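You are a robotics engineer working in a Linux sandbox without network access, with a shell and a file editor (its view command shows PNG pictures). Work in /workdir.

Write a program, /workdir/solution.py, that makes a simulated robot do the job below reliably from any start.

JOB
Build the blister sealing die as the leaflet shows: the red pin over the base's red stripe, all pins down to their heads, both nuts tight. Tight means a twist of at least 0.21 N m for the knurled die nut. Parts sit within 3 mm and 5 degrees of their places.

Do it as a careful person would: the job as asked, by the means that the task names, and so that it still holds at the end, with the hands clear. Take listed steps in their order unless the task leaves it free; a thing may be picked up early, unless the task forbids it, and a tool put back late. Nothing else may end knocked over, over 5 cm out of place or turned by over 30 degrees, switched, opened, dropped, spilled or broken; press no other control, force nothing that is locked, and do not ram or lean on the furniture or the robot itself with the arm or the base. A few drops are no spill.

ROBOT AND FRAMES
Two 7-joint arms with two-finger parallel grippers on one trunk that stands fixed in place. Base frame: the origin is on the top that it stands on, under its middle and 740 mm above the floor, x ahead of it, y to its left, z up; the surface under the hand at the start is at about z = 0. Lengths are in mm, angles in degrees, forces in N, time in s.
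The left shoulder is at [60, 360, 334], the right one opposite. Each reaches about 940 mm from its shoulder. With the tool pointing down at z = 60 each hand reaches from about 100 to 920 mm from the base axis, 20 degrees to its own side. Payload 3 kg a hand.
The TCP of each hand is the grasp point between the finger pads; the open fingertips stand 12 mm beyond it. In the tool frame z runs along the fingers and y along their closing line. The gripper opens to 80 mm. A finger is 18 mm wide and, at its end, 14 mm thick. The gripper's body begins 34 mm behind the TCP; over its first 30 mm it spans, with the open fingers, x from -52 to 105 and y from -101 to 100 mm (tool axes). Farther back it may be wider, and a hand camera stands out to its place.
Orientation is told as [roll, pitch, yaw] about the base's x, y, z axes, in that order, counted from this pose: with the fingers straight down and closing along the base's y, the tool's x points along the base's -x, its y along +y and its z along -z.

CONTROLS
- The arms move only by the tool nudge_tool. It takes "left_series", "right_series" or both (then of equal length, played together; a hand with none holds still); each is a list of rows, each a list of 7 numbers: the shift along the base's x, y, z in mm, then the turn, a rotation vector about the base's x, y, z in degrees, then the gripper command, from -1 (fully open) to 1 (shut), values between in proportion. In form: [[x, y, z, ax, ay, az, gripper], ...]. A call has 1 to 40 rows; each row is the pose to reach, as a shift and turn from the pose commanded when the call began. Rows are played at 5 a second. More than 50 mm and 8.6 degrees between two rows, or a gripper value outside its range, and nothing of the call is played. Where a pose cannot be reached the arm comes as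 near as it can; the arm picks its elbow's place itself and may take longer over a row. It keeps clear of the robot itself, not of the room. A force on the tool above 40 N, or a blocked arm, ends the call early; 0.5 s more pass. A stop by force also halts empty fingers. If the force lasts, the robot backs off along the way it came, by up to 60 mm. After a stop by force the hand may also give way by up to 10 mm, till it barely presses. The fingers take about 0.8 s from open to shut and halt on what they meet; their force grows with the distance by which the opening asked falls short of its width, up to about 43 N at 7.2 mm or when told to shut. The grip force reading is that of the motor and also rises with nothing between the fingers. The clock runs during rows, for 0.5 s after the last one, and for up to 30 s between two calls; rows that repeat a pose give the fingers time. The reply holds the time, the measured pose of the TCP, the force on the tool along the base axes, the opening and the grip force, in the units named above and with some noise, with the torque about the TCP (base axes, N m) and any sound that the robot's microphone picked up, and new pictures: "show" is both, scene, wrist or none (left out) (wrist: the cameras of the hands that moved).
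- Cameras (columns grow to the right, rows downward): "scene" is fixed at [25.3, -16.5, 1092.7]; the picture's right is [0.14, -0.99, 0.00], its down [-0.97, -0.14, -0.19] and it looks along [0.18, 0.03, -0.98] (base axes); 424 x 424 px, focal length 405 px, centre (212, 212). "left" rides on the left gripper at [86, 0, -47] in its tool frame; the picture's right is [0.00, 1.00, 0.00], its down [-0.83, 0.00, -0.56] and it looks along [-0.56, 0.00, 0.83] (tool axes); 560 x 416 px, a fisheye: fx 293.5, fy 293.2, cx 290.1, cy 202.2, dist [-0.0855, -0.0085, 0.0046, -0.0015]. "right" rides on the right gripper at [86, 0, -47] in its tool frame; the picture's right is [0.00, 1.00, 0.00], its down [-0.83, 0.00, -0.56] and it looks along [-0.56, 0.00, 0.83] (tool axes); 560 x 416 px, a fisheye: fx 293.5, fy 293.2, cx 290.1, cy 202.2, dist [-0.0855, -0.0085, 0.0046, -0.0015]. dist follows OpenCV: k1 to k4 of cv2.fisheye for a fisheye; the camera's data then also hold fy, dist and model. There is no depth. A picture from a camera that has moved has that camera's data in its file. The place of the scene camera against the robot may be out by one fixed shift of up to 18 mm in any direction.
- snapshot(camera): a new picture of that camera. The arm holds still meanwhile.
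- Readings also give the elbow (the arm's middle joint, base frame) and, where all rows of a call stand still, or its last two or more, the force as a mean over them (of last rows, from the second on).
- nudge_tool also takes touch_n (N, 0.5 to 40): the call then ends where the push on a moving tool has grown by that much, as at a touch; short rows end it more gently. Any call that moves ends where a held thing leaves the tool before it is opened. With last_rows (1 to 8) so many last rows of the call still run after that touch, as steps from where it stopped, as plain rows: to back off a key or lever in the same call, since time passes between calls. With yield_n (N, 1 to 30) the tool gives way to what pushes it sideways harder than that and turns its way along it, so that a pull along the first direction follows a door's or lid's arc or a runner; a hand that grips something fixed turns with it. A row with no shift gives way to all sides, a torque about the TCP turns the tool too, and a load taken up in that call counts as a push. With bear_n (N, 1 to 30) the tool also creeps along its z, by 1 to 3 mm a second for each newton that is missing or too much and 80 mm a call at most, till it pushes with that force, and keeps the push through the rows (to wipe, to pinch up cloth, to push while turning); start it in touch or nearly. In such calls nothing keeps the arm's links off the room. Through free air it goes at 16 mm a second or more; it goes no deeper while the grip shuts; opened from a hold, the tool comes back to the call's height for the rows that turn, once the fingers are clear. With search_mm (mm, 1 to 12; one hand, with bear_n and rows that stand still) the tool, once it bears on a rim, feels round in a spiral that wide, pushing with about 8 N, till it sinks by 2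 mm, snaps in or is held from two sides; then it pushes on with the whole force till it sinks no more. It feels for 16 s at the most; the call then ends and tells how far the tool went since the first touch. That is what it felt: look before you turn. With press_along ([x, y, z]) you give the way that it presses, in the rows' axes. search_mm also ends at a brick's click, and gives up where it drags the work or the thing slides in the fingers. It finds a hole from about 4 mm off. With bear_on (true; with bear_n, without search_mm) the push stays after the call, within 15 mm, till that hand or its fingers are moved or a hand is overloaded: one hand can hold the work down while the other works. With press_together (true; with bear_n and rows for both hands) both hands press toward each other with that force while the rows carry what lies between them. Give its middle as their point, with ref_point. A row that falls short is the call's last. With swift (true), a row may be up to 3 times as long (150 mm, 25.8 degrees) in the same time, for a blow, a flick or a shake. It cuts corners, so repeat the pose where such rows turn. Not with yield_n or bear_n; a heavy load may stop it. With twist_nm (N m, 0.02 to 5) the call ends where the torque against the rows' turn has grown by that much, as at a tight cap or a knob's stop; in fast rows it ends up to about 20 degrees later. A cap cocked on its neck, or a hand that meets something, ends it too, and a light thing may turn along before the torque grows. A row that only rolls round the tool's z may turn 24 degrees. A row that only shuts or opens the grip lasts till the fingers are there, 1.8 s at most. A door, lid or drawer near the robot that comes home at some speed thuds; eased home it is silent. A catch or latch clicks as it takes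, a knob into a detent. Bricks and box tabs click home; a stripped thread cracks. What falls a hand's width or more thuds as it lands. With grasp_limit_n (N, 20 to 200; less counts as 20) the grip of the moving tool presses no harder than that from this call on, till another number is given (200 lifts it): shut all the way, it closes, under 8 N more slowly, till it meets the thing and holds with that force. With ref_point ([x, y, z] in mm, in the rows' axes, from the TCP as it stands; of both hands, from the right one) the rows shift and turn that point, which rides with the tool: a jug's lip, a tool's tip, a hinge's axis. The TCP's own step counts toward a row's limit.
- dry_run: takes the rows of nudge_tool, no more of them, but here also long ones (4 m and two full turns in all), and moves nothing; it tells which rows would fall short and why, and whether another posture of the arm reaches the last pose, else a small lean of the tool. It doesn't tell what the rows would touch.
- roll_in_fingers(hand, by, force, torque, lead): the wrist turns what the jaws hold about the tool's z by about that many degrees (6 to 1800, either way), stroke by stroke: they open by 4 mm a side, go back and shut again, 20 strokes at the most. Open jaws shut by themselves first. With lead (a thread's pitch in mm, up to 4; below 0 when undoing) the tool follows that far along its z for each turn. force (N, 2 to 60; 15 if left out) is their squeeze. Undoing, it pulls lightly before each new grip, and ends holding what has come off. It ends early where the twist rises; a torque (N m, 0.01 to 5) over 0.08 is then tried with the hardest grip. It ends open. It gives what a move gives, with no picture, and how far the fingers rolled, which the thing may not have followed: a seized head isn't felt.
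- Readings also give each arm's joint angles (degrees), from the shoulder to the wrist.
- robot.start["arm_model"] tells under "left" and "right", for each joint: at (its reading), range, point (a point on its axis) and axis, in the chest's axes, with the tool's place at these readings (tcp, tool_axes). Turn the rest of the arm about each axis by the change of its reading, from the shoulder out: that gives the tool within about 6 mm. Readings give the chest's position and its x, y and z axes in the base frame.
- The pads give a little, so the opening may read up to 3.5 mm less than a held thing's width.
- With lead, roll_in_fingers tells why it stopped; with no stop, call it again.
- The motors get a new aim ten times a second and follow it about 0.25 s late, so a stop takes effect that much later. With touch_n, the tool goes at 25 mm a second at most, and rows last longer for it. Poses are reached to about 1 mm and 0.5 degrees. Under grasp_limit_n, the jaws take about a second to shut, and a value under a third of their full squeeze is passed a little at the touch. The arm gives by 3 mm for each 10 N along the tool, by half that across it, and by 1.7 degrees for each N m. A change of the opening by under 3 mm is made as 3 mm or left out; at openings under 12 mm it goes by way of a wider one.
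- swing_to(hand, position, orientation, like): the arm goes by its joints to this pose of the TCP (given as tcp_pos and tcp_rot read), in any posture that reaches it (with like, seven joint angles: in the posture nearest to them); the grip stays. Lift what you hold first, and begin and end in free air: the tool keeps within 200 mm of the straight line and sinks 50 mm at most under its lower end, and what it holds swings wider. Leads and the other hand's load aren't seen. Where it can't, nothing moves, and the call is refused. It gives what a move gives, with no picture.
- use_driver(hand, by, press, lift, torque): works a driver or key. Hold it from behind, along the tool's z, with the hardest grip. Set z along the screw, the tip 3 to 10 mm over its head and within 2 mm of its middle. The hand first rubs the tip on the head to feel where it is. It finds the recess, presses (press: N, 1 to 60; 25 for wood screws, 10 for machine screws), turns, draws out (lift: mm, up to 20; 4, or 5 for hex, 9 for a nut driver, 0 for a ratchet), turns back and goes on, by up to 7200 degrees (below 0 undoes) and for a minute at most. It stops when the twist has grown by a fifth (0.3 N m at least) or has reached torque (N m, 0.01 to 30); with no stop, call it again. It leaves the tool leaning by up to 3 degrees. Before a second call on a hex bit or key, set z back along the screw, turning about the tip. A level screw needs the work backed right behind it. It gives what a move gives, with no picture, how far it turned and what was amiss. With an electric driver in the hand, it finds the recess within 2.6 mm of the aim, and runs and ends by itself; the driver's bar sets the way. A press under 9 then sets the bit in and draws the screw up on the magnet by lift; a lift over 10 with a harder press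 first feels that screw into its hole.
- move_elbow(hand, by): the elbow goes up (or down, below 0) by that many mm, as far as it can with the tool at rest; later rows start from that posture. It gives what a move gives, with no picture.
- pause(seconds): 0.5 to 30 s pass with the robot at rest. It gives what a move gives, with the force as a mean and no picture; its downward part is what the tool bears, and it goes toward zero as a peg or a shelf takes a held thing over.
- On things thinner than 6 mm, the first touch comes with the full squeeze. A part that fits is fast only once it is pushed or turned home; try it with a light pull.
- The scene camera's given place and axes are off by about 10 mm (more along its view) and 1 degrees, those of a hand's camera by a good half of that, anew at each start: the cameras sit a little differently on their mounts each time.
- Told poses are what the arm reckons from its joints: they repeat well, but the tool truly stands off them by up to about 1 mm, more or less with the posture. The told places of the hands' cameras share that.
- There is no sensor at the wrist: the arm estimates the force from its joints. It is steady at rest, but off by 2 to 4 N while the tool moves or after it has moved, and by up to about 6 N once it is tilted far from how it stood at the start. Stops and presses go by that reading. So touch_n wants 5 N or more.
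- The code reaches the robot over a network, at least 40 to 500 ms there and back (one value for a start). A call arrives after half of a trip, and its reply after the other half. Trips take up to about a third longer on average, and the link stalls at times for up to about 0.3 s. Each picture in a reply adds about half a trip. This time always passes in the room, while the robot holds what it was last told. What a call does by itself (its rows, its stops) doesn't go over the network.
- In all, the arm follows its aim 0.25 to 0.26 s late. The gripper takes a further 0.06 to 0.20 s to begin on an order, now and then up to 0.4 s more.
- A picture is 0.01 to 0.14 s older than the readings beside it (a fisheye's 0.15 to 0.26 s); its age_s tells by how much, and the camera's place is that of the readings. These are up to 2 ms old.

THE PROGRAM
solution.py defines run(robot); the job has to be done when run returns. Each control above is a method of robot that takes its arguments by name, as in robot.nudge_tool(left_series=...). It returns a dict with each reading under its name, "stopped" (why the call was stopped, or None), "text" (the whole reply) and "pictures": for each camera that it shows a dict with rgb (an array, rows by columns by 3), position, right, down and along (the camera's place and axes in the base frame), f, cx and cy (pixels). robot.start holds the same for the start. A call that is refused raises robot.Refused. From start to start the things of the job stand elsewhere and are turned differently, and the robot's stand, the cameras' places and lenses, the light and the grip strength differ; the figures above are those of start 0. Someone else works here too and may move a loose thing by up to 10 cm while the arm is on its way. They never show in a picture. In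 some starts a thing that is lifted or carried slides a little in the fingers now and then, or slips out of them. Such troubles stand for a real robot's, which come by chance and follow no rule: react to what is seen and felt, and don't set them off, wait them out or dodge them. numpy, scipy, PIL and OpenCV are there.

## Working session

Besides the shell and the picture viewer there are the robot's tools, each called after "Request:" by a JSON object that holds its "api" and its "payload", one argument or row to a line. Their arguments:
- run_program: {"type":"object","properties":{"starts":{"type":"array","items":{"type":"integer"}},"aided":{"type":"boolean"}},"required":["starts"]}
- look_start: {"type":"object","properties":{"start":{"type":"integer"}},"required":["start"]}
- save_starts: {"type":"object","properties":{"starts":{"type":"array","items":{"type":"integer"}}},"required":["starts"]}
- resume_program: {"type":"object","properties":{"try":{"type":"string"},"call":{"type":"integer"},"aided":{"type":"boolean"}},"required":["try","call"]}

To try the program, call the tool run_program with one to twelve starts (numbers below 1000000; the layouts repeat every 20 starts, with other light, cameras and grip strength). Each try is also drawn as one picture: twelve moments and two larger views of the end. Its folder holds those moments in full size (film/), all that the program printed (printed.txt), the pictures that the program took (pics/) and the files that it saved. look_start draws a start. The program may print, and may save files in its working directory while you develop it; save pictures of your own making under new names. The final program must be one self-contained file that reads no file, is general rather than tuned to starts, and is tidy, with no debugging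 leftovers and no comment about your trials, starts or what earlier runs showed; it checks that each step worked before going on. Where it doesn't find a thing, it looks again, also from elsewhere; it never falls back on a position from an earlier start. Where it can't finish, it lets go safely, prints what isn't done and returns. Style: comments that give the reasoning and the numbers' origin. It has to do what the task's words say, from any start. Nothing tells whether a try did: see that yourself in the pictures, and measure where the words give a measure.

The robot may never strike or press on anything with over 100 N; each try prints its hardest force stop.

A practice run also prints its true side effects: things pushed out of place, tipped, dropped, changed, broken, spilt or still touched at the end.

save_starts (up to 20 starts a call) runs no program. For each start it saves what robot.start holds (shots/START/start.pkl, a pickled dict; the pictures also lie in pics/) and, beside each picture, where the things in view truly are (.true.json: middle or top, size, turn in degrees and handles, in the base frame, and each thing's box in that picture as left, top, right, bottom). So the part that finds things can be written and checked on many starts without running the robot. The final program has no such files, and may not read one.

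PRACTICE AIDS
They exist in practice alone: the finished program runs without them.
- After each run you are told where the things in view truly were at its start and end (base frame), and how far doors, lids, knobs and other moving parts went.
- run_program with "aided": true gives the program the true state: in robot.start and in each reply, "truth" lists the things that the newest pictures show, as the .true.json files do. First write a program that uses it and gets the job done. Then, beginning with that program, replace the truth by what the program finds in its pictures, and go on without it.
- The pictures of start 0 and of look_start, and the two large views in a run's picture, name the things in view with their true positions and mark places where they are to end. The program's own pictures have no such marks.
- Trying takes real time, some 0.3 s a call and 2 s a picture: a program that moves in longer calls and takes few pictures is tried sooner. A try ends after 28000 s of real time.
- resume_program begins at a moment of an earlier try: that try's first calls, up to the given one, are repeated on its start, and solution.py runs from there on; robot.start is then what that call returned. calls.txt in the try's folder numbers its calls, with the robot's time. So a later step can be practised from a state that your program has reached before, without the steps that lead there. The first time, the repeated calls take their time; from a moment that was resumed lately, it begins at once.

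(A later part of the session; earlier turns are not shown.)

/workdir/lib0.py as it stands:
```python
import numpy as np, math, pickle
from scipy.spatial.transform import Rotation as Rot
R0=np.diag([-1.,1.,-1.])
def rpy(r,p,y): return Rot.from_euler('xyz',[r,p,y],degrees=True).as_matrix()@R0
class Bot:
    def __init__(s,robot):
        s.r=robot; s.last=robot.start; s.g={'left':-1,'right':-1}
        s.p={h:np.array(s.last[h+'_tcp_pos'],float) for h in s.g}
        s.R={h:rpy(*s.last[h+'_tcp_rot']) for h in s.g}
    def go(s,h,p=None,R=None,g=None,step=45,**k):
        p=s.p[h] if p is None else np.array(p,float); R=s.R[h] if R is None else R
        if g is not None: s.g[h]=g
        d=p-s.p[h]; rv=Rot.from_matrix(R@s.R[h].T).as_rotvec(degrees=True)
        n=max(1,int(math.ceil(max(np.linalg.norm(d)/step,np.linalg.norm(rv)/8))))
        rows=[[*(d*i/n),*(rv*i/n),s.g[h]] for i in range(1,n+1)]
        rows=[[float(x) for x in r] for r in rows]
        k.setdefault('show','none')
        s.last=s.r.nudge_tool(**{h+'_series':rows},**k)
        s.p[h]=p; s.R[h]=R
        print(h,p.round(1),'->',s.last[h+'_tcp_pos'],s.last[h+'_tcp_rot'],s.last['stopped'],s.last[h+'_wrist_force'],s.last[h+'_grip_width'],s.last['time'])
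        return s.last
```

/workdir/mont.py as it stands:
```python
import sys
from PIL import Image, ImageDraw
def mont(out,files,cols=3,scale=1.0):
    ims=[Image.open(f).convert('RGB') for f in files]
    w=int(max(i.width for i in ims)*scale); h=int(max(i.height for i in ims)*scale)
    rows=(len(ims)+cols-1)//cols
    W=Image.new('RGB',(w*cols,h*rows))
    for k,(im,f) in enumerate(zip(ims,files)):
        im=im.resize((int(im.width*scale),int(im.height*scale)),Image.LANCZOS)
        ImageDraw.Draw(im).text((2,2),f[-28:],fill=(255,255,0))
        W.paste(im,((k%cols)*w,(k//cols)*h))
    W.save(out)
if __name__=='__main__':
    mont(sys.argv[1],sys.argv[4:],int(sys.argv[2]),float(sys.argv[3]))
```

```bash
cd /workdir; cat runs/005_start0/printed.txt | cut -c1-330; python3 mont.py v/a.png 2 1.4 $(ls runs/005_start0/pics/*right.png | tail -3) $(ls runs/005_start0/pics/*left.png | tail -1)
```

```text
left [632.7 267.2 400. ] -> [632.0, 267.5, 400.6] [0.0, 0.0, -0.1] None [0.6, 0.4, -0.8] 80.2 1.2
right [ 606.3 -269.1  400. ] -> [605.9, -269.2, 400.0] [0.0, 0.0, 0.0] None [0.6, 1.7, -1.8] 80.2 2.2
left [350. 400. 380.] -> [350.0, 399.7, 380.1] [0.0, 0.0, -0.1] None [0.4, 0.3, -0.1] 80.2 5.0
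right [ 350. -400.  380.] -> [351.0, -399.7, 380.9] [0.0, 0.0, 0.0] None [0.8, 0.1, -0.3] 80.2 7.7
swing right [267, -465, 110] [-103.   18.   89.  160.  136.  -27.  -63.] -> [-102.6, 19.7, 89.4, 160.1, 133.3, -27.6, -59.8] [268.0, -464.4, 109.7] [0.0, 0.0, -90.1] None 4.1
  dry [[267, -465, 28], [267, -465, 100], [267, -130, 100], [267, -130, 55]] every row is in reach
right [ 267. -400.  110.] -> [267.1, -400.3, 109.6] [0.0, 0.0, -90.2] None [0.0, 1.1, 0.3] 80.2 13.7
[-94.4, 15.2, 96.4, 162.8, 140.3, -24.1, -50.5] [136.1, -440.1, 640.9]
right [ 267. -300.  110.] -> [266.6, -299.8, 110.1] [0.0, -0.2, -90.1] None [0.1, -1.3, -1.6] 80.2 14.9
[-63.5, 10.5, 89.8, 160.1, 151.1, -22.5, -36.6] [160.1, -374.9, 644.9]
right [ 267. -200.  110.] -> [266.5, -200.3, 110.3] [-0.1, -0.1, -90.2] None [0.9, 1.5, 0.1] 80.2 16.1
[-22.8, 15.7, 70.4, 152.5, 145.3, -26.5, -11.0] [193.0, -332.1, 630.8]
right [ 267. -130.  110.] -> [266.9, -129.6, 110.2] [-0.1, -0.1, -90.2] None [0.3, 1.4, 0.1] 80.2 17.1
[-4.0, 22.5, 62.4, 144.0, 139.8, -31.7, 2.4] [220.9, -298.3, 610.9]
swing right [317, -465, 110] [ 98.  49. -95. 171.  77.  51.  19.] -> [7.3, 20.7, 47.7, 144.3, 117.5, -18.2, 8.9] [338.8, -103.2, 83.5] [10.1, 7.0, -77.4] stopped (right hand): the force on the tool passed its limit at 40 N (the readings are from after the stop); the commanded pose is now the measured one 2.0
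  dry [[317, -465, 28], [317, -465, 100], [317, -130, 100], [317, -130, 55]] every row is in reach
swing right [267, -415, 110] [-93.   8.  86. 159. 159. -21. -77.] -> [-94.2, 8.0, 86.9, 159.5, 158.0, -21.4, -76.8] [266.9, -415.2, 110.0] [0.1, 0.1, -90.0] None 3.8
  dry [[267, -415, 28], [267, -415, 100], [267, -80, 100], [267, -80, 55]] every row is in reach
REFUSED [317, -415, 110] [107.49516435  80.55081965 -87.74446863 171.          90.00609123
  80.89779298  26.7277492 ] it found no way there; nothing moved
swing right [267, -365, 110] [-86.   7.  91. 160. 161. -21. -67.] -> [-87.2, 8.0, 94.1, 160.9, 157.3, -21.0, -61.7] [266.9, -364.5, 109.8] [0.2, 0.0, -90.0] None 1.4
  dry [[267, -365, 28], [267, -365, 100], [267, -30, 100], [267, -30, 55]] right hand would fall short: row 2 (row 2: the arm can't take that pose from this posture; short by 53.0 mm and 0.0 degrees; another posture of the arm reaches the last pose)
swing right [317, -315, 110] [-58.  22.  81. 155. 132. -30. -24.] -> [-58.5, 22.7, 81.0, 154.9, 131.8, -30.3, -24.1] [317.7, -314.6, 110.1] [-0.1, 0.2, -90.1] None 1.8
  dry [[317, -315, 28], [317, -315, 100], [317, 20, 100], [317, 20, 55]] right hand would fall short: row 3, 4 (row 3: joint 5, 6 at its end (1 is at the shoulder); short by 73.0 mm and 1.0 degrees; another posture of the arm reaches the last pose)
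swing right [267, -465, 110] [  48.   16.  -87.  159. -139.  -26.   13.] -> [48.1, 17.6, -87.7, 159.3, -137.3, -26.4, 11.0] [267.0, -465.2, 109.9] [0.1, 0.0, 89.9] None 7.2
  dry [[267, -465, 28], [267, -465, 100], [267, -130, 100], [267, -130, 55]] every row is in reach
right [ 267. -400.  110.] -> [267.1, -400.6, 109.9] [0.1, 0.1, 89.9] None [1.0, 1.4, -1.1] 80.2 34.4
[72.5, 19.0, -98.0, 164.1, -133.5, -26.1, 20.8] [165.0, -296.9, 636.9]
right [ 267. -300.  110.] -> [266.7, -299.7, 110.1] [0.1, 0.1, 89.8] None [0.2, 1.2, 0.0] 80.2 35.6
[98.3, 20.5, -96.7, 163.8, -131.2, -27.4, 45.9] [126.0, -247.0, 633.0]
right [ 267. -200.  110.] -> [266.8, -199.6, 109.4] [0.1, 0.1, 89.9] None [1.3, 1.2, 0.9] 80.2 37.0
[106.0, 23.6, -81.3, 155.3, -129.8, -31.0, 69.8] [99.9, -205.2, 618.9]
right [ 267. -130.  110.] -> [267.4, -129.6, 110.0] [0.1, 0.1, 89.9] None [0.5, 1.6, -0.4] 80.2 38.0
[103.1, 24.7, -66.2, 144.7, -135.6, -33.0, 89.7] [97.0, -185.1, 607.0]
swing right [317, -465, 110] [  40.   21.  -73.  151. -136.  -30.   17.] -> [39.7, 21.6, -73.7, 151.0, -135.5, -30.4, 16.9] [317.0, -465.5, 110.5] [0.1, -0.1, 90.0] None 2.6
  dry [[317, -465, 28], [317, -465, 100], [317, -130, 100], [317, -130, 55]] every row is in reach
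swing right [267, -415, 110] [  65.    9.  -89.  160. -154.  -22.   42.] -> [67.3, 10.5, -92.1, 160.6, -151.1, -22.0, 38.3] [266.6, -415.0, 110.3] [-0.3, 0.2, 89.8] None 1.6
  dry [[267, -415, 28], [267, -415, 100], [267, -80, 100], [267, -80, 55]] right hand would fall short: row 2 (row 2: the arm can't take that pose from this posture; short by 56.0 mm and 0.0 degrees; another posture of the arm reaches the last pose)
swing right [317, -415, 110] [  55.   22.  -80.  155. -133.  -30.   23.] -> [55.1, 22.6, -79.6, 154.4, -132.2, -30.6, 22.8] [317.5, -414.6, 110.1] [0.3, -0.1, 89.9] None 1.4
  dry [[317, -415, 28], [317, -415, 100], [317, -80, 100], [317, -80, 55]] every row is in reach
swing right [267, -365, 110] [  83.    7.  -92.  160. -161.  -21.   64.] -> [83.1, 7.6, -92.9, 160.8, -157.6, -20.9, 59.0] [267.1, -364.9, 109.4] [-0.2, -0.3, 90.2] None 1.8
  dry [[267, -365, 28], [267, -365, 100], [267, -30, 100], [267, -30, 55]] right hand would fall short: row 2, 3 (row 2: the arm can't take that pose from this posture; short by 54.0 mm and 0.0 degrees; another posture of the arm reaches the last pose)
swing right [317, -315, 110] [  78.   22.  -81.  155. -132.  -30.   44.] -> [78.2, 22.9, -80.8, 154.9, -131.6, -30.6, 43.8] [317.2, -314.8, 109.8] [0.2, 0.3, 90.2] None 1.6
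  dry [[317, -315, 28], [317, -315, 100], [317, 20, 100], [317, 20, 55]] right hand would fall short: row 3, 4 (row 3: joint 6, 7 at its end (1 is at the shoulder); short by 85.0 mm and 0.0 degrees; another posture of the arm reaches the last pose)
swing right [267, -465, 110] [-88.   8.  67. 156. 161. -22. -93.] -> [-87.4, 7.8, 66.9, 155.8, 160.6, -22.3, -92.8] [267.0, -465.2, 110.0] [-0.1, -0.1, -89.8] None 8.1
  dry [[267, -465, 28], [267, -465, 100], [267, -130, 100], [267, -130, 55]] every row is in reach
right [ 267. -400.  110.] -> [267.1, -399.4, 109.9] [-0.1, -0.3, -89.8] None [0.1, 1.2, -0.2] 80.2 56.2
[-89.9, 6.0, 85.8, 159.6, 162.3, -20.9, -77.8] [141.8, -399.1, 647.9]
right [ 267. -300.  110.] -> [266.8, -299.8, 109.5] [-0.1, -0.1, -89.9] None [-0.1, 0.4, -0.5] 80.2 57.5
[-61.0, 8.6, 85.5, 159.3, 156.3, -21.8, -43.5] [158.1, -367.0, 645.9]
right [ 267. -200.  110.] -> [267.1, -199.8, 110.2] [-0.1, -0.1, -90.0] None [1.5, 1.0, -0.3] 80.2 58.7
[-22.9, 16.0, 70.6, 152.4, 144.7, -26.8, -10.6] [194.9, -332.0, 629.9]
right [ 267. -130.  110.] -> [267.3, -129.4, 110.2] [-0.1, -0.1, -89.9] None [1.2, 1.2, -0.6] 80.2 59.9
[-4.3, 22.7, 62.7, 144.0, 139.4, -31.8, 2.5] [221.9, -298.9, 611.0]
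swing right [317, -465, 110] [-60.  12.  43. 147. 161. -25. -90.] -> [-61.0, 11.9, 44.3, 147.4, 160.7, -25.3, -89.7] [317.1, -465.0, 110.2] [0.1, 0.1, -90.0] None 2.9
  dry [[317, -465, 28], [317, -465, 100], [317, -130, 100], [317, -130, 55]] every row is in reach
swing right [267, -415, 110] [-92.   7.  84. 159. 161. -21. -80.] -> [-93.5, 7.7, 86.1, 159.4, 158.5, -21.4, -77.2] [267.3, -415.2, 110.0] [0.1, 0.0, -90.1] None 2.2
  dry [[267, -415, 28], [267, -415, 100], [267, -80, 100], [267, -80, 55]] every row is in reach
swing right [317, -415, 110] [-55.  10.  49. 150. 161. -24. -79.] -> [-57.3, 10.9, 51.4, 150.2, 159.2, -24.4, -77.1] [317.0, -415.0, 110.0] [-0.1, 0.0, -90.2] None 2.0
  dry [[317, -415, 28], [317, -415, 100], [317, -80, 100], [317, -80, 55]] every row is in reach
swing right [267, -365, 110] [-86.   7.  91. 160. 161. -21. -67.] -> [-86.7, 8.3, 94.1, 161.0, 155.9, -21.2, -59.7] [267.1, -364.9, 110.1] [0.1, -0.2, -90.2] None 2.1
  dry [[267, -365, 28], [267, -365, 100], [267, -30, 100], [267, -30, 55]] right hand would fall short: row 2 (row 2: the arm can't take that pose from this posture; short by 53.0 mm and 0.0 degrees; another posture of the arm reaches the last pose)
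swing right [317, -315, 110] [-34.  10.  49. 150. 161. -24. -57.] -> [-35.1, 10.3, 50.8, 150.5, 160.6, -24.2, -56.8] [316.9, -314.6, 110.2] [-0.1, 0.2, -90.2] None 2.4
  dry [[317, -315, 28], [317, -315, 100], [317, 20, 100], [317, 20, 55]] right hand would fall short: row 3, 4 (row 3: joint 5, 6 at its end (1 is at the shoulder); short by 73.0 mm and 1.0 degrees; another posture of the arm reaches the last pose)
swing right [230, -248, 120] [ -61.   15.  107.  163.  145.  -25. -101.] -> [-61.5, 14.9, 107.3, 163.4, 144.9, -25.3, -101.4] [229.7, -248.2, 120.2] [-0.1, 0.0, 0.2] None 2.5
  dry [[230, -248, 70]] every row is in reach
right hand would fall short: row 2, 3, 4, 5, 6, 7, 9, 10, 11 (row 2: the arm would meet the robot's body; short by 0.0 mm and 21.0 degrees; another posture of the arm reaches the last pose)
swing right [230, -198, 120] [-36.  16.  91. 158. 142. -27. -90.] -> [-36.3, 18.6, 92.5, 158.7, 138.4, -28.7, -85.8] [230.4, -197.6, 120.3] [-0.1, 0.0, 0.0] None 1.7
  dry [[230, -198, 70]] every row is in reach
every row is in reach
swing right [280, -248, 120] [ -49.   20.   89.  157.  136.  -30. -101.] -> [-50.1, 22.7, 90.0, 157.6, 132.6, -31.4, -97.2] [280.5, -248.8, 120.0] [0.1, 0.1, 0.1] None 1.4
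  dry [[280, -248, 70]] every row is in reach
every row is in reach
swing right [230, -148, 120] [-15.  19.  77. 151. 141. -30. -84.] -> [-13.9, 17.7, 75.9, 151.1, 142.9, -29.5, -85.3] [229.7, -147.9, 120.2] [0.1, -0.2, -0.2] None 2.1
  dry [[230, -148, 70]] every row is in reach
every row is in reach
swing right [230, -248, 120] [ -69.    8.  110.  161.  160.  -23. -120.] -> [-67.2, 9.4, 109.2, 161.6, 156.7, -23.2, -116.3] [230.1, -248.6, 120.1] [-0.1, 0.0, 0.0] None 2.5
  dry [[230, -248, 70]] every row is in reach
right hand would fall short: row 2, 3, 4, 5, 6, 7, 9, 10, 11 (row 2: the arm would meet the robot's body; short by 0.0 mm and 21.0 degrees; another posture of the arm reaches the last pose)
swing right [230, -198, 120] [ -29.    8.   79.  155.  161.  -24. -113.] -> [-31.0, 9.1, 81.9, 155.6, 157.8, -24.8, -108.8] [230.6, -197.7, 120.7] [-0.1, 0.0, 0.0] None 2.1
  dry [[230, -198, 70]] every row is in reach
every row is in reach
swing right [280, -248, 120] [ -36.    8.   69.  153.  161.  -25. -130.] -> [-37.7, 9.2, 71.1, 153.3, 159.3, -25.2, -127.9] [280.6, -248.4, 120.2] [0.0, 0.0, 0.0] None 1.5
  dry [[280, -248, 70]] every row is in reach
every row is in reach
swing right [230, -148, 120] [   3.   10.   54.  149.  161.  -27. -106.] -> [1.4, 11.2, 56.3, 148.7, 158.7, -26.7, -103.6] [230.3, -148.0, 119.4] [-0.1, -0.1, 0.0] None 2.1
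  dry [[230, -148, 70]] every row is in reach
every row is in reach
swing right [350, -560, 450] [-30 -20   0 130   0  70 -30] -> [-35.4, -37.7, 0.7, 136.5, 0.3, 81.1, -35.0] [349.9, -560.0, 450.1] [-0.1, 0.0, 0.1] None 5.4
left [300.   0. 200.] -> [300.1, 0.0, 199.9] [0.0, 0.1, -90.1] None [0.6, 0.0, -0.6] 80.2 95.8
0 267 -465 left hand would fall short: row 1, 2 (row 1: the arm would meet the other arm; short by 167.0 mm and 0.0 degrees; no clear posture reaches the last pose from here)
0 317 -465 left hand would fall short: row 1, 2 (row 1: the arm would meet the other arm; short by 70.0 mm and 0.0 degrees; no clear posture reaches the last pose from here)
0 267 -415 left hand would fall short: row 1, 2 (row 1: the arm would meet the other arm; short by 119.0 mm and 0.0 degrees; no clear posture reaches the last pose from here; it does with the tool turned by [-30.0, 0.0, 0.0] degrees about the base axes)
0 317 -415 left hand would fall short: row 1, 2 (row 1: the arm would meet the other arm; short by 18.0 mm and 0.0 degrees; no clear posture reaches the last pose from here; it does with the tool turned by [-21.0, -21.0, 0.0] degrees about the base axes)
0 267 -365 left hand would fall short: row 1 (row 1: the arm would meet the other arm; short by 60.0 mm and 0.0 degrees; another posture of the arm reaches the last pose)
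0 317 -365 every row is in reach
10 267 -465 left hand would fall short: row 1, 2 (row 1: the arm would meet the other arm; short by 130.0 mm and 3.0 degrees; no clear posture reaches the last pose from here)
10 317 -465 left hand would fall short: row 1, 2 (row 1: the arm is stretched; short by 31.0 mm and 1.0 degrees; no clear posture reaches the last pose from here)
10 267 -415 left hand would fall short: row 1 (row 1: the arm would meet the other arm; short by 72.0 mm and 2.0 degrees; another posture of the arm reaches the last pose)
10 317 -415 every row is in reach
10 267 -365 every row is in reach
10 317 -365 every row is in reach
20 267 -465 left hand would fall short: row 1 (row 1: the arm would meet the other arm; short by 72.0 mm and 3.0 degrees; no clear posture reaches the last pose from here)
20 317 -465 left hand would fall short: row 2 (row 2: the arm is stretched; short by 36.0 mm and 0.0 degrees; no clear posture reaches the last pose from here)
20 267 -415 every row is in reach
20 317 -415 every row is in reach
20 267 -365 every row is in reach
20 317 -365 every row is in reach
left [280. -98. 150.] -> [280.4, -98.1, 150.3] [0.0, 0.0, -89.9] None [0.2, 0.7, -0.4] 80.2 98.8
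[280. -98. 120.] [-0.1 -0.1 -0.4] [0.0, -0.2, -89.9]
[280. -98. 120.] [-0.2 -0.4  0.5] [0.0, -0.2, -89.9]
[280. -98. 120.] [0.7 0.7 0. ] [0.0, -0.2, -89.9]
[280. -98. 120.] [ 0.  -0.3  0.2] [0.0, -0.2, -89.9]
[280. -98. 120.] [-0.1  0.3 -1.1] [0.0, -0.2, -89.9]
left [280. 138. 150.] -> [280.3, 137.8, 149.8] [0.0, -0.4, -89.9] None [1.1, -0.2, 0.5] 80.2 110.4
[280. 138. 120.] [-0.2  0.3 -0.4] [0.0, -0.2, -89.9]
[280. 138. 120.] [ 0.  -0.4  0.2] [0.0, -0.2, -89.9]
[280. 138. 120.] [-0.3  0.5  0.1] [0.0, -0.2, -89.9]
[280. 138. 120.] [ 0.5 -0.4  0. ] [0.0, -0.2, -89.9]
[280. 138. 120.] [0.3 0.3 0. ] [0.0, -0.2, -89.9]
left [ 317. -300.  150.] -> [316.4, -299.7, 149.3] [-0.2, 0.1, -89.9] None [0.9, 1.2, 0.0] 80.2 122.0
[ 317. -300.  120.] [ 0.2  0.4 -0.5] [-0.1, -0.2, -89.9]
[ 317. -300.  120.] [-0.4 -0.6  0.4] [-0.1, -0.2, -89.9]
[ 317. -300.  120.] [ 0.3  0.  -0.5] [-0.1, -0.2, -89.9]
[ 317. -300.  120.] [0.2 0.4 0.8] [-0.1, -0.2, -89.9]
[ 317. -300.  120.] [ 0.2 -0.7 -0.7] [-0.1, -0.2, -89.9]
left [300.  60. 150.] -> [299.9, 59.9, 149.6] [0.0, 0.0, 0.1] None [0.0, 0.8, -1.2] 80.2 134.2
swing right [330, -300, 250] [ 10 -20   0 150   0  50  10] -> [11.2, -46.5, 1.8, 171.8, 1.3, 54.7, 11.6] [329.8, -299.7, 249.6] [-0.2, 0.0, 0.1] None 2.1
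right [ 300. -180.  190.] -> [322.2, -268.2, 233.8] [8.2, -12.2, 21.5] None [1.7, 1.9, 0.0] 80.2 138.1
left [300.  60. 150.] -> [300.0, 60.1, 149.9] [0.1, 0.1, 90.2] None [1.2, -0.4, 0.8] 80.2 141.5
left [300.  60. 150.] -> [300.2, 60.1, 149.9] [-0.1, 0.0, -0.2] None [1.5, 1.2, -0.3] 0.0 144.7
left [300.  60. 150.] -> [300.3, 59.9, 149.6] [-0.2, 0.0, -90.2] None [1.1, 0.9, -0.4] 0.0 147.7
```

```bash
cd /workdir; cat >> lib0.py <<'EOF'
def torpy(R): return [float(x) for x in Rot.from_matrix(R@R0).as_euler('xyz',degrees=True)]
def tilt(t,yaw): return Rot.from_euler('x',t,degrees=True).as_matrix()@rpy(0,0,yaw)
def swing(b,h,p,R,like):
    t=b.last['time']
    try: b.last=b.r.swing_to(hand=h,position=[float(x) for x in p],orientation=torpy(R),like=[float(x) for x in like])
    except b.r.Refused as e: print('REFUSED',p,like,e); return False
    b.p[h]=np.array(p,float); b.R[h]=R
    print('swing',h,p,'->',b.last[h+'_joint angles'],b.last['stopped'],round(b.last['time']-t,1)); return True
def sync(b,h):
    b.p[h]=np.array(b.last[h+'_tcp_pos'],float); b.R[h]=rpy(*b.last[h+'_tcp_rot'])
def touch(b,h,dz,n=6):
    R=b.R[h]; b.go(h,b.p[h]-[0,0,dz],step=1.5,touch_n=n)
    if b.last['stopped']: sync(b,h)
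    r=b.r.pause(seconds=0.6); print('   touch',r[h+'_tcp_pos'],r[h+'_wrist_force'],r[h+'_ft_torque'])
    return R
def snap(b,c):
    b.r.pause(seconds=0.5); return b.r.snapshot(camera=c)
def truth(r,name):
    return [(t['centre'],t['yaw'],t['tilt']) for t in r['truth'] if name in t['name']]
EOF
cat lib0.py kin0.py > solution.py; cat >> solution.py <<'EOF'
def run(robot):
    b=Bot(robot)
    for h in b.g: b.go(h,b.p[h]+[0,0,400-b.p[h][2]])
    b.go('left',[350,400,380]); b.go('right',[400,-400,380])
    b.go('left',[280,40,150],g=1); b.go('left',[280,40,45]); R=touch(b,'left',30); b.go('left',[280,40,150],R)
    b.go('right',[400,-200,230],tilt(45,90)); b.go('left',[330,60,150],g=-1); snap(b,'right')
    b.go('left',None,rpy(0,0,70)); snap(b,'right')
    b.go('left',None,rpy(0,0,-90),g=1); snap(b,'right'); snap(b,'left')
    b.go('right',[400,-400,380],rpy(0,0,0)); b.go('right',[350,-560,450])
    b.go('left',[280,-98,110],rpy(0,0,-90)); R=touch(b,'left',35); b.go('left',[280,-98,110],R)
    b.go('left',[280,-315,100]);b.go('left',[280,-315,45]); R=touch(b,'left',35); snap(b,'left'); b.go('left',[280,-315,60],R)
    b.go('left',[317,-315,45]); R=touch(b,'left',35); b.go('left',[317,-315,60],R)
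    b.go('left',[352,-315,60],rpy(0,0,-90)); b.go('left',[340,-315,110]);
    # lift gasket
    b.go('left',[317.5,-315,60],g=-0.3); b.go('left',[317.5,-315,26]); b.go('left',g=1); b.go('left'); b.go('left',[317.5,-315,100],step=10); r=snap(b,'left'); print(truth(r,'gasket'))
    b.go('left',[317.5,-100,120],step=20);r=snap(b,'left'); print(truth(r,'gasket'),b.last['left_ft_torque'])
    b.go('right',[400,-380,200],tilt(20,90));r=snap(b,'right'); print(truth(r,'gasket'))
    b.go('right',[400,-300,150],rpy(0,25,0));r=snap(b,'right'); print(truth(r,'gasket'))
EOF
```

```text
(no output)
```

Request:
{"api": "run_program", "payload": {
  "starts": [0],
  "aided": true
}}

```text
start 0: the program ran to its end; ended at 87 s after 56 calls; force stops 0; side effects: die gasket is still touched; picture: runs/006_start0/film.png
truly, at the start (base frame, mm): brown cavity plate middle [280.0, 355.0, 21.0], turned -90.0 degrees; orange sealing gasket middle [280.0, -315.0, 19.0], turned -90.0 degrees; brass guide pin middle [426.0, 49.0, 18.0], turned -117.0 degrees; brass guide pin middle [394.0, -66.0, 18.0], turned -75.0 degrees; red stop pin middle [373.0, 69.0, 18.0], turned 126.0 degrees; die spacer middle [434.0, -210.0, 18.0], turned -101.0 degrees; die spacer middle [424.0, -259.0, 18.0], turned -101.0 degrees; knurled die nut middle [415.0, -308.0, 12.0], turned -101.0 degrees; knurled die nut middle [405.0, -362.0, 12.0], turned -101.0 degrees; leaflet middle [609.0, 20.0, 133.0], turned -91.0 degrees; die parts tray middle [419.0, -289.0, 6.0], turned -101.0 degrees
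truly, at the end (base frame, mm): brown cavity plate middle [280.0, 355.0, 21.0], turned -90.0 degrees; orange sealing gasket middle [280.0, -101.0, 112.0], turned -90.0 degrees; brass guide pin middle [426.0, 49.0, 18.0], turned -117.0 degrees; brass guide pin middle [394.0, -66.0, 18.0], turned -75.0 degrees; brass guide pin middle [130.0, 59.0, 18.0], turned 78.0 degrees; red stop pin middle [373.0, 69.0, 18.0], turned 126.0 degrees; die spacer middle [434.0, -210.0, 18.0], turned -101.0 degrees; die spacer middle [424.0, -259.0, 18.0], turned -101.0 degrees; knurled die nut middle [415.0, -308.0, 12.0], turned -101.0 degrees; knurled die nut middle [405.0, -362.0, 12.0], turned -101.0 degrees; die parts tray middle [419.0, -289.0, 6.0], turned -101.0 degrees; leaflet middle [609.0, 20.0, 133.0], turned -91.0 degrees
ch [278.4, -97.6, 74.7] [0.9, -0.1, 0.0] [0.07, -0.09, 0.17]
left [280. -98. 110.] -> [278.5, -96.9, 109.1] [0.0, -0.1, -89.8] None [0.6, 0.3, -0.3] 0.0 47.9
left [ 280. -315.  100.] -> [279.3, -314.2, 99.4] [-0.1, 0.2, -89.8] None [0.5, 0.8, 0.2] 0.0 49.5
left [ 280. -315.   45.] -> [278.1, -314.1, 44.8] [0.0, -0.1, -89.8] None [1.3, -0.5, 1.0] 0.0 50.6
left [ 280. -315.   10.] -> [279.0, -314.5, 15.6] [0.0, -0.1, -89.8] stopped in row 22 (left hand): the force on the tool changed by as much as was asked; the commanded pose now lies on the row's line, as far along as the tool got [0.5, 1.0, -0.7] 0.0 55.7
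   touch [279.0, -314.6, 15.6] [0.6, 1.1, -1.1] [-0.16, -0.04, 0.34]
left [ 280. -315.   60.] -> [279.6, -315.3, 60.0] [0.1, 0.0, -90.3] None [1.0, 0.2, -0.5] 0.0 59.0
left [ 317. -315.   45.] -> [316.2, -314.8, 44.8] [0.0, 0.1, -90.3] None [-0.1, 0.3, -0.2] 0.0 60.0
left [ 317. -315.   10.] -> [317.1, -315.6, 33.5] [0.1, 0.1, -90.3] stopped in row 11 (left hand): the force on the tool changed by as much as was asked; the commanded pose now lies on the row's line, as far along as the tool got [1.6, 0.7, -0.2] 0.0 62.9
   touch [316.7, -314.6, 33.5] [1.1, 0.6, -0.7] [-0.06, -0.02, 0.29]
left [ 317. -315.   60.] -> [316.6, -314.1, 59.6] [0.1, 0.0, -89.8] None [1.0, 0.6, 0.7] 0.0 64.9
left [ 352. -315.   60.] -> [351.5, -314.3, 59.7] [0.0, 0.1, -89.8] None [1.1, 0.2, -0.5] 0.0 65.8
left [ 340. -315.  110.] -> [339.7, -314.1, 110.2] [0.1, 0.0, -89.8] None [1.2, 1.1, -1.3] 0.0 66.8
left [ 317.5 -315.    60. ] -> [317.3, -314.7, 60.1] [0.0, 0.2, -89.8] None [0.5, 0.3, 0.2] 52.1 67.8
left [ 317.5 -315.    26. ] -> [317.3, -314.2, 26.2] [0.0, 0.2, -89.8] None [0.6, 1.0, -0.8] 52.1 68.8
left [ 317.5 -315.    26. ] -> [317.4, -314.2, 26.2] [0.0, 0.2, -89.8] None [0.4, 1.1, -0.5] 36.5 70.0
left [ 317.5 -315.    26. ] -> [317.4, -314.1, 26.2] [0.0, 0.1, -89.8] None [0.7, 0.8, -0.4] 36.5 70.8
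left [ 317.5 -315.   100. ] -> [317.1, -314.0, 99.6] [0.0, 0.2, -89.8] None [1.3, -0.3, -2.2] 36.5 73.0
[([280.0, -316.0, 92.0], -90.0, 0)]
left [ 317.5 -100.   120. ] -> [317.1, -99.2, 119.7] [0.1, 0.2, -89.8] None [-0.3, -1.0, -1.4] 36.5 77.1
[([280.0, -101.0, 112.0], -90.0, 0)] [0.13, -0.23, 0.11]
right [ 400. -380.  200.] -> [400.5, -379.9, 199.2] [-0.2, -19.9, 90.1] None [0.5, 2.6, -0.7] 80.2 81.3
[([280.0, -101.0, 112.0], -90.0, 0)]
right [ 400. -300.  150.] -> [400.1, -299.3, 150.4] [-0.2, 25.3, -0.3] None [-0.5, -1.0, -0.5] 80.2 85.8
[([280.0, -101.0, 112.0], -90.0, 0)]
```

```bash
cd /workdir; grep -h touch runs/006_start0/printed.txt | cut -c1-230; python3 mont.py v/a.png 3 1 $(ls runs/006_start0/pics/*t.png | tail -n +3)
```

```text
   touch [280.2, 40.3, 24.5] [1.1, 0.4, -0.4] [-0.16, -0.15, 0.3]
   touch [278.4, -97.6, 74.7] [0.9, -0.1, 0.0] [0.07, -0.09, 0.17]
   touch [279.0, -314.6, 15.6] [0.6, 1.1, -1.1] [-0.16, -0.04, 0.34]
   touch [316.7, -314.6, 33.5] [1.1, 0.6, -0.7] [-0.06, -0.02, 0.29]
```

View /workdir/v/a.png

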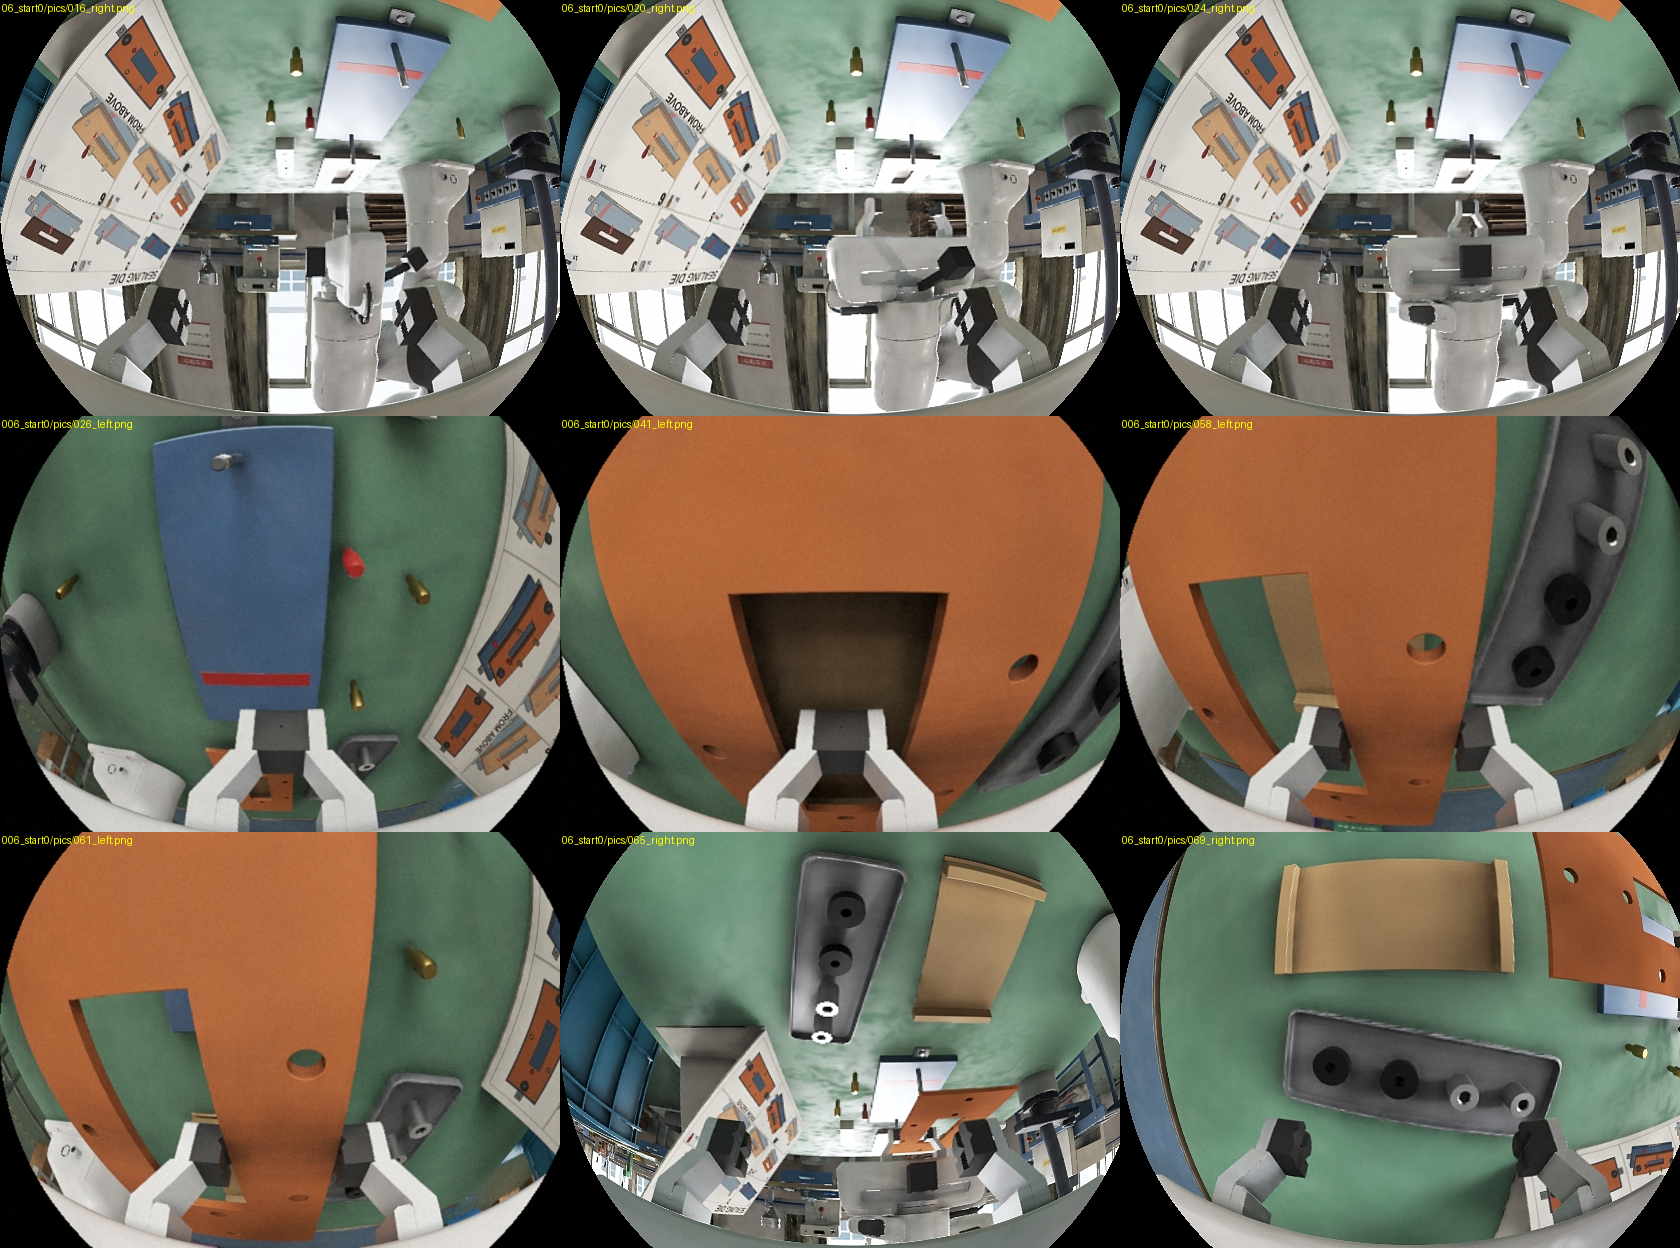

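```bash
cd /workdir
cat lib0.py kin0.py > solution.py; cat >> solution.py <<'EOF'
def run(robot):
    import builtins
    b=Bot(robot); log=[]; T={}
    def shot(h,tag):
        r0=robot.pause(seconds=0.5); r=robot.snapshot(camera=h)
        log.append(dict(tag=tag,hand=h,pic=r['pictures'][h],pos=r0[h+'_tcp_pos'],rot=r0[h+'_tcp_rot'],q=r0[h+'_joint angles'],width=r0[h+'_grip_width'],truth=r['truth']))
        for t in r['truth']: T[(t['name'],round(t['centre'][0]/20),round(t['centre'][1]/20))]=t
    for h in b.g: b.go(h,b.p[h]+[0,0,400-b.p[h][2]])
    b.go('left',[420,260,380],rpy(0,5,0)); b.go('right',[420,-330,380],rpy(0,5,0)); shot('left','survey'); shot('right','survey')
    b.go('left',[360,340,320],rpy(0,28,0)); b.go('right',[360,-420,320],rpy(0,28,0)); shot('left','survey'); shot('right','survey')
    pl=[t for t in T.values() if 'cavity' in t['name']][0]; x0,y0=pl['centre'][0],pl['centre'][1]-335
    for h,s in (('left',1),('right',-1)):
        b.go(h,[340,-30,320],rpy(0,28,0)); shot(h,'survey')
        for yaw,pit,z in ((0,25,170),(55,10,190),(0,0,130),(-55,10,190),(-95,20,220)):
            R=Rot.from_euler('z',s*yaw,degrees=True).as_matrix()@rpy(0,pit,0)
            cam=R@[86,0,-47]; ax=R@[-.45,0,.89]; L=(z+cam[2]-12)/-ax[2]
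            p=np.array([x0,y0,12])-L*ax-cam
            b.go(h,p,R); shot(h,'cal')
        R=rpy(0,0,-s*60); c=R@[86,0,0]
        for sy in (118,-118):
            if h=='right' and sy<0: continue
            p=np.array([x0,y0+sy,125.]); b.go(h,p-0.75*c,R); shot(h,'stud'); b.go(h,p-[0,0,15],R); shot(h,'stud')
        if h=='left':
            for t in list(T.values()):
                p=np.array([*t['centre'][:2],100.])
                if 'pin' in t['name'] and 300<np.hypot(p[0]-60,p[1]-360)<700 and p[0]<400:
                    b.go(h,p+[0,0,20]-0.75*c,R); shot(h,'pin'); b.go(h,p-[0,0,15]); shot(h,'pin'); b.go(h,p+[0,0,30])
        else:
            R=rpy(0,0,70); c=R@[86,0,0]
            for t in [[t for t in T.values() if n in t['name']][0] for n in ('spacer','nut')]:
                p=np.array([*t['centre'][:2],90.])
                b.go(h,p+[0,0,20]-0.75*c-[10,0,0],R); shot(h,'tray'); b.go(h,p-[0,0,15]); shot(h,'tray'); b.go(h,p+[0,0,30])
        b.go(h,[350,b.p[h][1],300],rpy(0,0,0)); b.go(h,[380,s*450,380])
    pickle.dump(log,open('data.pkl','wb'))
EOF
```

```text
(no output)
```

Request:
{"api": "run_program", "payload": {
  "starts": [0,2],
  "aided": true
}}

```text
start 0: the program ran to its end; ended at 107 s after 107 calls; force stops 0; side effects: none; picture: runs/007_start0/film.png
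truly, at the start (base frame, mm): brown cavity plate middle [280.0, 355.0, 21.0], turned -90.0 degrees; orange sealing gasket middle [280.0, -315.0, 19.0], turned -90.0 degrees; brass guide pin middle [426.0, 49.0, 18.0], turned -117.0 degrees; brass guide pin middle [394.0, -66.0, 18.0], turned -75.0 degrees; red stop pin middle [373.0, 69.0, 18.0], turned 126.0 degrees; die spacer middle [434.0, -210.0, 18.0], turned -101.0 degrees; die spacer middle [424.0, -259.0, 18.0], turned -101.0 degrees; knurled die nut middle [415.0, -308.0, 12.0], turned -101.0 degrees; knurled die nut middle [405.0, -362.0, 12.0], turned -101.0 degrees; leaflet middle [609.0, 20.0, 133.0], turned -91.0 degrees; die parts tray middle [419.0, -289.0, 6.0], turned -101.0 degrees
truly, at the end (base frame, mm): brown cavity plate middle [280.0, 355.0, 21.0], turned -90.0 degrees; orange sealing gasket middle [280.0, -315.0, 19.0], turned -90.0 degrees; brass guide pin middle [426.0, 49.0, 18.0], turned -117.0 degrees; brass guide pin middle [394.0, -66.0, 18.0], turned -75.0 degrees; brass guide pin middle [130.0, 59.0, 18.0], turned 78.0 degrees; red stop pin middle [373.0, 69.0, 18.0], turned 126.0 degrees; die spacer middle [434.0, -210.0, 18.0], turned -101.0 degrees; die spacer middle [424.0, -259.0, 18.0], turned -101.0 degrees; knurled die nut middle [415.0, -308.0, 12.0], turned -101.0 degrees; knurled die nut middle [405.0, -362.0, 12.0], turned -101.0 degrees; die parts tray middle [419.0, -289.0, 6.0], turned -101.0 degrees
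.2 47.3
left [394. -66. 130.] -> [393.5, -65.6, 130.1] [0.1, -0.2, -60.2] None [0.4, 0.6, 0.3] 80.2 49.3
left [162.2   3.1 120. ] -> [162.6, 3.5, 119.9] [0.0, 0.0, -60.0] None [1.0, 0.1, -0.1] 80.2 51.3
left [130.  59.  85.] -> [129.7, 59.7, 85.0] [-0.1, -0.1, -60.1] None [1.2, 0.1, -1.1] 80.2 53.5
left [130.  59. 130.] -> [129.5, 59.8, 129.5] [-0.1, -0.1, -60.1] None [2.1, -0.2, -1.1] 80.2 55.6
left [405.2  13.1 120. ] -> [405.7, 13.1, 119.5] [-0.1, 0.1, -60.1] None [0.3, 0.2, -0.6] 80.2 57.8
left [373.  69.  85.] -> [372.2, 70.1, 84.5] [0.0, -0.1, -60.0] None [0.5, 1.1, 0.3] 80.2 60.0
left [373.  69. 130.] -> [372.6, 69.0, 130.1] [0.0, -0.1, -60.1] None [1.1, 1.1, 0.5] 80.2 62.1
left [350.  69. 300.] -> [349.3, 69.3, 299.8] [0.1, 0.0, 0.2] None [1.6, -0.1, 0.0] 80.2 64.3
left [380. 450. 380.] -> [378.8, 450.3, 379.4] [-0.2, 0.1, 0.0] None [0.5, 0.8, -1.1] 80.2 66.7
right [340. -30. 320.] -> [340.3, -29.7, 320.2] [-0.4, 28.1, 0.0] None [0.4, -1.0, -1.1] 80.2 69.1
right [330.5  20.  170. ] -> [330.9, 20.2, 169.9] [-0.1, 25.1, 0.2] None [0.0, -1.7, -0.1] 80.2 71.8
right [282.4  16.6 190. ] -> [282.4, 16.1, 189.6] [0.2, 10.1, -55.1] None [0.3, 0.0, -1.0] 80.2 75.2
right [282.6  20.  130. ] -> [282.4, 20.0, 130.0] [0.2, -0.1, 0.2] None [0.8, -0.1, -1.5] 80.2 78.5
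right [282.4  23.4 190. ] -> [282.2, 23.9, 190.2] [0.2, 10.1, 55.3] None [1.2, 1.2, -0.3] 80.2 81.8
right [277.3  50.9 220. ] -> [277.5, 51.4, 220.5] [0.3, 20.1, 95.1] None [-0.1, 0.1, 0.5] 80.2 84.8
right [312.2 193.9 125. ] -> [312.9, 193.9, 124.5] [-0.2, 0.1, 59.8] None [0.5, 0.3, -0.5] 80.2 87.9
right [280. 138. 110.] -> [280.1, 137.3, 110.0] [-0.1, -0.4, 59.8] None [1.2, 0.6, -0.1] 80.2 90.2
right [ 446.1 -149.4  110. ] -> [446.1, -150.1, 109.6] [0.2, 0.1, 70.2] None [0.3, 0.9, -1.3] 80.2 93.6
right [ 434. -210.   75.] -> [434.1, -209.9, 75.2] [0.1, 0.1, 70.1] None [-0.9, 1.1, -1.4] 80.2 95.9
right [ 434. -210.  120.] -> [433.7, -210.2, 120.2] [0.1, 0.2, 70.0] None [0.0, 1.1, 0.0] 80.2 97.9
right [ 427.1 -247.4  110. ] -> [427.2, -247.4, 109.7] [0.0, -0.1, 70.2] None [0.8, 1.8, -0.2] 80.2 98.7
right [ 415. -308.   75.] -> [415.4, -307.8, 75.3] [0.0, 0.0, 70.1] None [-0.1, 1.4, 1.1] 80.2 101.1
right [ 415. -308.  120.] -> [415.2, -308.0, 119.9] [-0.1, 0.0, 70.2] None [0.3, 0.0, -0.1] 80.2 103.2
right [ 350. -308.  300.] -> [349.2, -308.0, 300.0] [-0.1, -0.1, -0.1] None [0.0, 2.0, -0.9] 80.2 105.6
right [ 380. -450.  380.] -> [380.2, -450.8, 380.0] [0.0, 0.1, 0.2] None [-1.2, 0.8, 0.2] 80.2 107.2

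start 2: the program ran to its end; ended at 109 s after 93 calls; force stops 0; side effects: none; picture: runs/007_start2/film.png
truly, at the start (base frame, mm): brown cavity plate middle [230.0, 305.0, 21.0], turned -90.0 degrees; orange sealing gasket middle [230.0, -365.0, 19.0], turned -90.0 degrees; brass guide pin middle [402.0, 192.0, 18.0], turned -163.0 degrees; brass guide pin middle [413.0, 264.0, 6.0], turned -85.0 degrees; brass guide pin middle [351.0, -56.0, 18.0], turned 68.0 degrees; die spacer middle [368.0, -159.0, 18.0], turned -93.0 degrees; die spacer middle [365.0, -209.0, 18.0], turned -93.0 degrees; knurled die nut middle [363.0, -259.0, 12.0], turned -93.0 degrees; knurled die nut middle [360.0, -314.0, 12.0], turned -93.0 degrees; leaflet middle [534.0, -47.0, 133.0], turned -92.0 degrees; die parts tray middle [364.0, -239.0, 6.0], turned -93.0 degrees
truly, at the end (base frame, mm): brown cavity plate middle [230.0, 305.0, 21.0], turned -90.0 degrees; orange sealing gasket middle [230.0, -365.0, 19.0], turned -90.0 degrees; brass guide pin middle [402.0, 192.0, 18.0], turned -163.0 degrees; brass guide pin middle [413.0, 264.0, 6.0], turned -85.0 degrees; brass guide pin middle [351.0, -56.0, 18.0], turned 68.0 degrees; die spacer middle [368.0, -159.0, 18.0], turned -93.0 degrees; die spacer middle [365.0, -209.0, 18.0], turned -93.0 degrees; knurled die nut middle [363.0, -259.0, 12.0], turned -93.0 degrees; knurled die nut middle [360.0, -314.0, 12.0], turned -93.0 degrees; die parts tray middle [364.0, -239.0, 6.0], turned -93.0 degrees
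. ] -> [262.5, 32.8, 125.1] [0.0, -0.1, -59.9] None [2.4, -1.7, 0.0] 80.0 39.3
left [230.  88. 110.] -> [230.1, 88.8, 110.6] [0.0, -0.2, -59.9] None [2.2, -0.8, 1.3] 80.0 42.0
left [ 262.2 -203.9  125. ] -> [262.0, -203.8, 125.4] [0.1, 0.2, -59.9] None [2.4, -1.2, 1.9] 80.0 45.6
left [ 230. -148.  110.] -> [230.4, -147.4, 110.3] [0.1, -0.2, -59.9] None [0.8, -1.6, 0.3] 80.0 48.2
left [ 383.2 -111.9  120. ] -> [383.5, -111.2, 120.0] [-0.1, 0.1, -60.0] None [0.3, -2.4, 0.4] 80.0 51.3
left [351. -56.  85.] -> [350.7, -55.2, 85.1] [0.1, -0.2, -60.0] None [1.0, -0.7, -1.5] 80.0 53.9
left [351. -56. 130.] -> [351.1, -55.6, 129.5] [0.1, -0.1, -59.9] None [2.4, -1.8, 1.3] 80.0 56.5
left [350. -56. 300.] -> [349.8, -55.2, 300.1] [-0.2, -0.1, 0.1] None [1.2, -2.2, 1.5] 80.0 58.8
left [380. 450. 380.] -> [379.2, 450.5, 380.1] [-0.4, -0.1, -0.1] None [1.3, -2.7, 0.0] 80.0 62.1
right [340. -30. 320.] -> [340.7, -29.7, 319.6] [0.1, 28.1, 0.2] None [-0.4, -1.3, 1.5] 80.0 64.7
right [280.5 -30.  170. ] -> [281.3, -29.7, 170.4] [0.2, 25.1, 0.1] None [-1.0, -0.7, 0.2] 80.0 68.5
right [232.4 -33.4 190. ] -> [232.1, -33.5, 190.0] [0.0, 9.9, -55.3] None [0.1, -0.2, 0.2] 80.0 72.3
right [232.6 -30.  130. ] -> [232.8, -29.5, 130.0] [0.1, 0.2, 0.2] None [-1.0, 1.2, 1.1] 80.0 76.0
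right [232.4 -26.6 190. ] -> [232.4, -26.8, 190.4] [-0.2, 9.9, 55.1] None [-0.3, -0.9, -0.3] 80.0 79.7
right [227.3   0.9 220. ] -> [227.6, 1.5, 220.1] [0.1, 20.1, 95.3] None [-1.1, -0.2, -0.8] 80.0 83.1
right [262.2 143.9 125. ] -> [262.6, 143.8, 125.0] [0.0, 0.4, 59.8] None [-1.6, -1.0, -1.2] 80.0 86.5
right [230.  88. 110.] -> [230.4, 87.4, 110.0] [0.0, -0.2, 60.0] None [-1.1, 0.7, 0.4] 80.0 89.2
right [380.1 -98.4 110. ] -> [380.1, -98.7, 110.2] [0.1, -0.2, 70.0] None [-0.3, 0.4, 1.2] 80.0 92.9
right [ 368. -159.   75.] -> [367.3, -159.3, 74.4] [0.1, -0.2, 69.9] None [0.0, 0.3, 0.6] 80.0 95.5
right [ 368. -159.  120.] -> [368.5, -159.3, 120.2] [0.0, -0.2, 69.9] None [0.6, -0.1, 0.3] 80.0 98.1
right [ 375.1 -198.4  110. ] -> [374.9, -198.0, 109.3] [0.1, -0.2, 69.9] None [-0.7, 1.3, 1.1] 80.0 99.0
right [ 363. -259.   75.] -> [362.7, -258.6, 74.3] [0.1, -0.2, 70.0] None [-1.0, 0.7, 0.5] 80.0 101.6
right [ 363. -259.  120.] -> [362.9, -258.8, 119.8] [0.0, -0.1, 69.9] None [-0.5, -0.6, 0.9] 80.0 104.4
right [ 350. -259.  300.] -> [349.6, -259.1, 300.0] [0.0, -0.2, -0.2] None [0.1, -0.2, 0.6] 80.0 107.0
right [ 380. -450.  380.] -> [379.7, -450.7, 379.9] [0.3, -0.1, 0.1] None [-1.3, 1.5, -2.0] 80.0 108.7
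```

```bash
cd /workdir; sed -i 's/^def run(robot):/LOG=open("log.txt","w")\nimport builtins\ndef print(*a): builtins.print(*a,file=LOG,flush=True)\ndef run(robot):/' solution.py; ls runs/007_start2; python3 mont.py v/a.png 4 0.8 $(ls runs/007_start2/pics/*t.png | tail -n +3 | head -16)
```

```text
calls.txt
data.pkl
film
film.png
pics
printed.txt
solution.py
```

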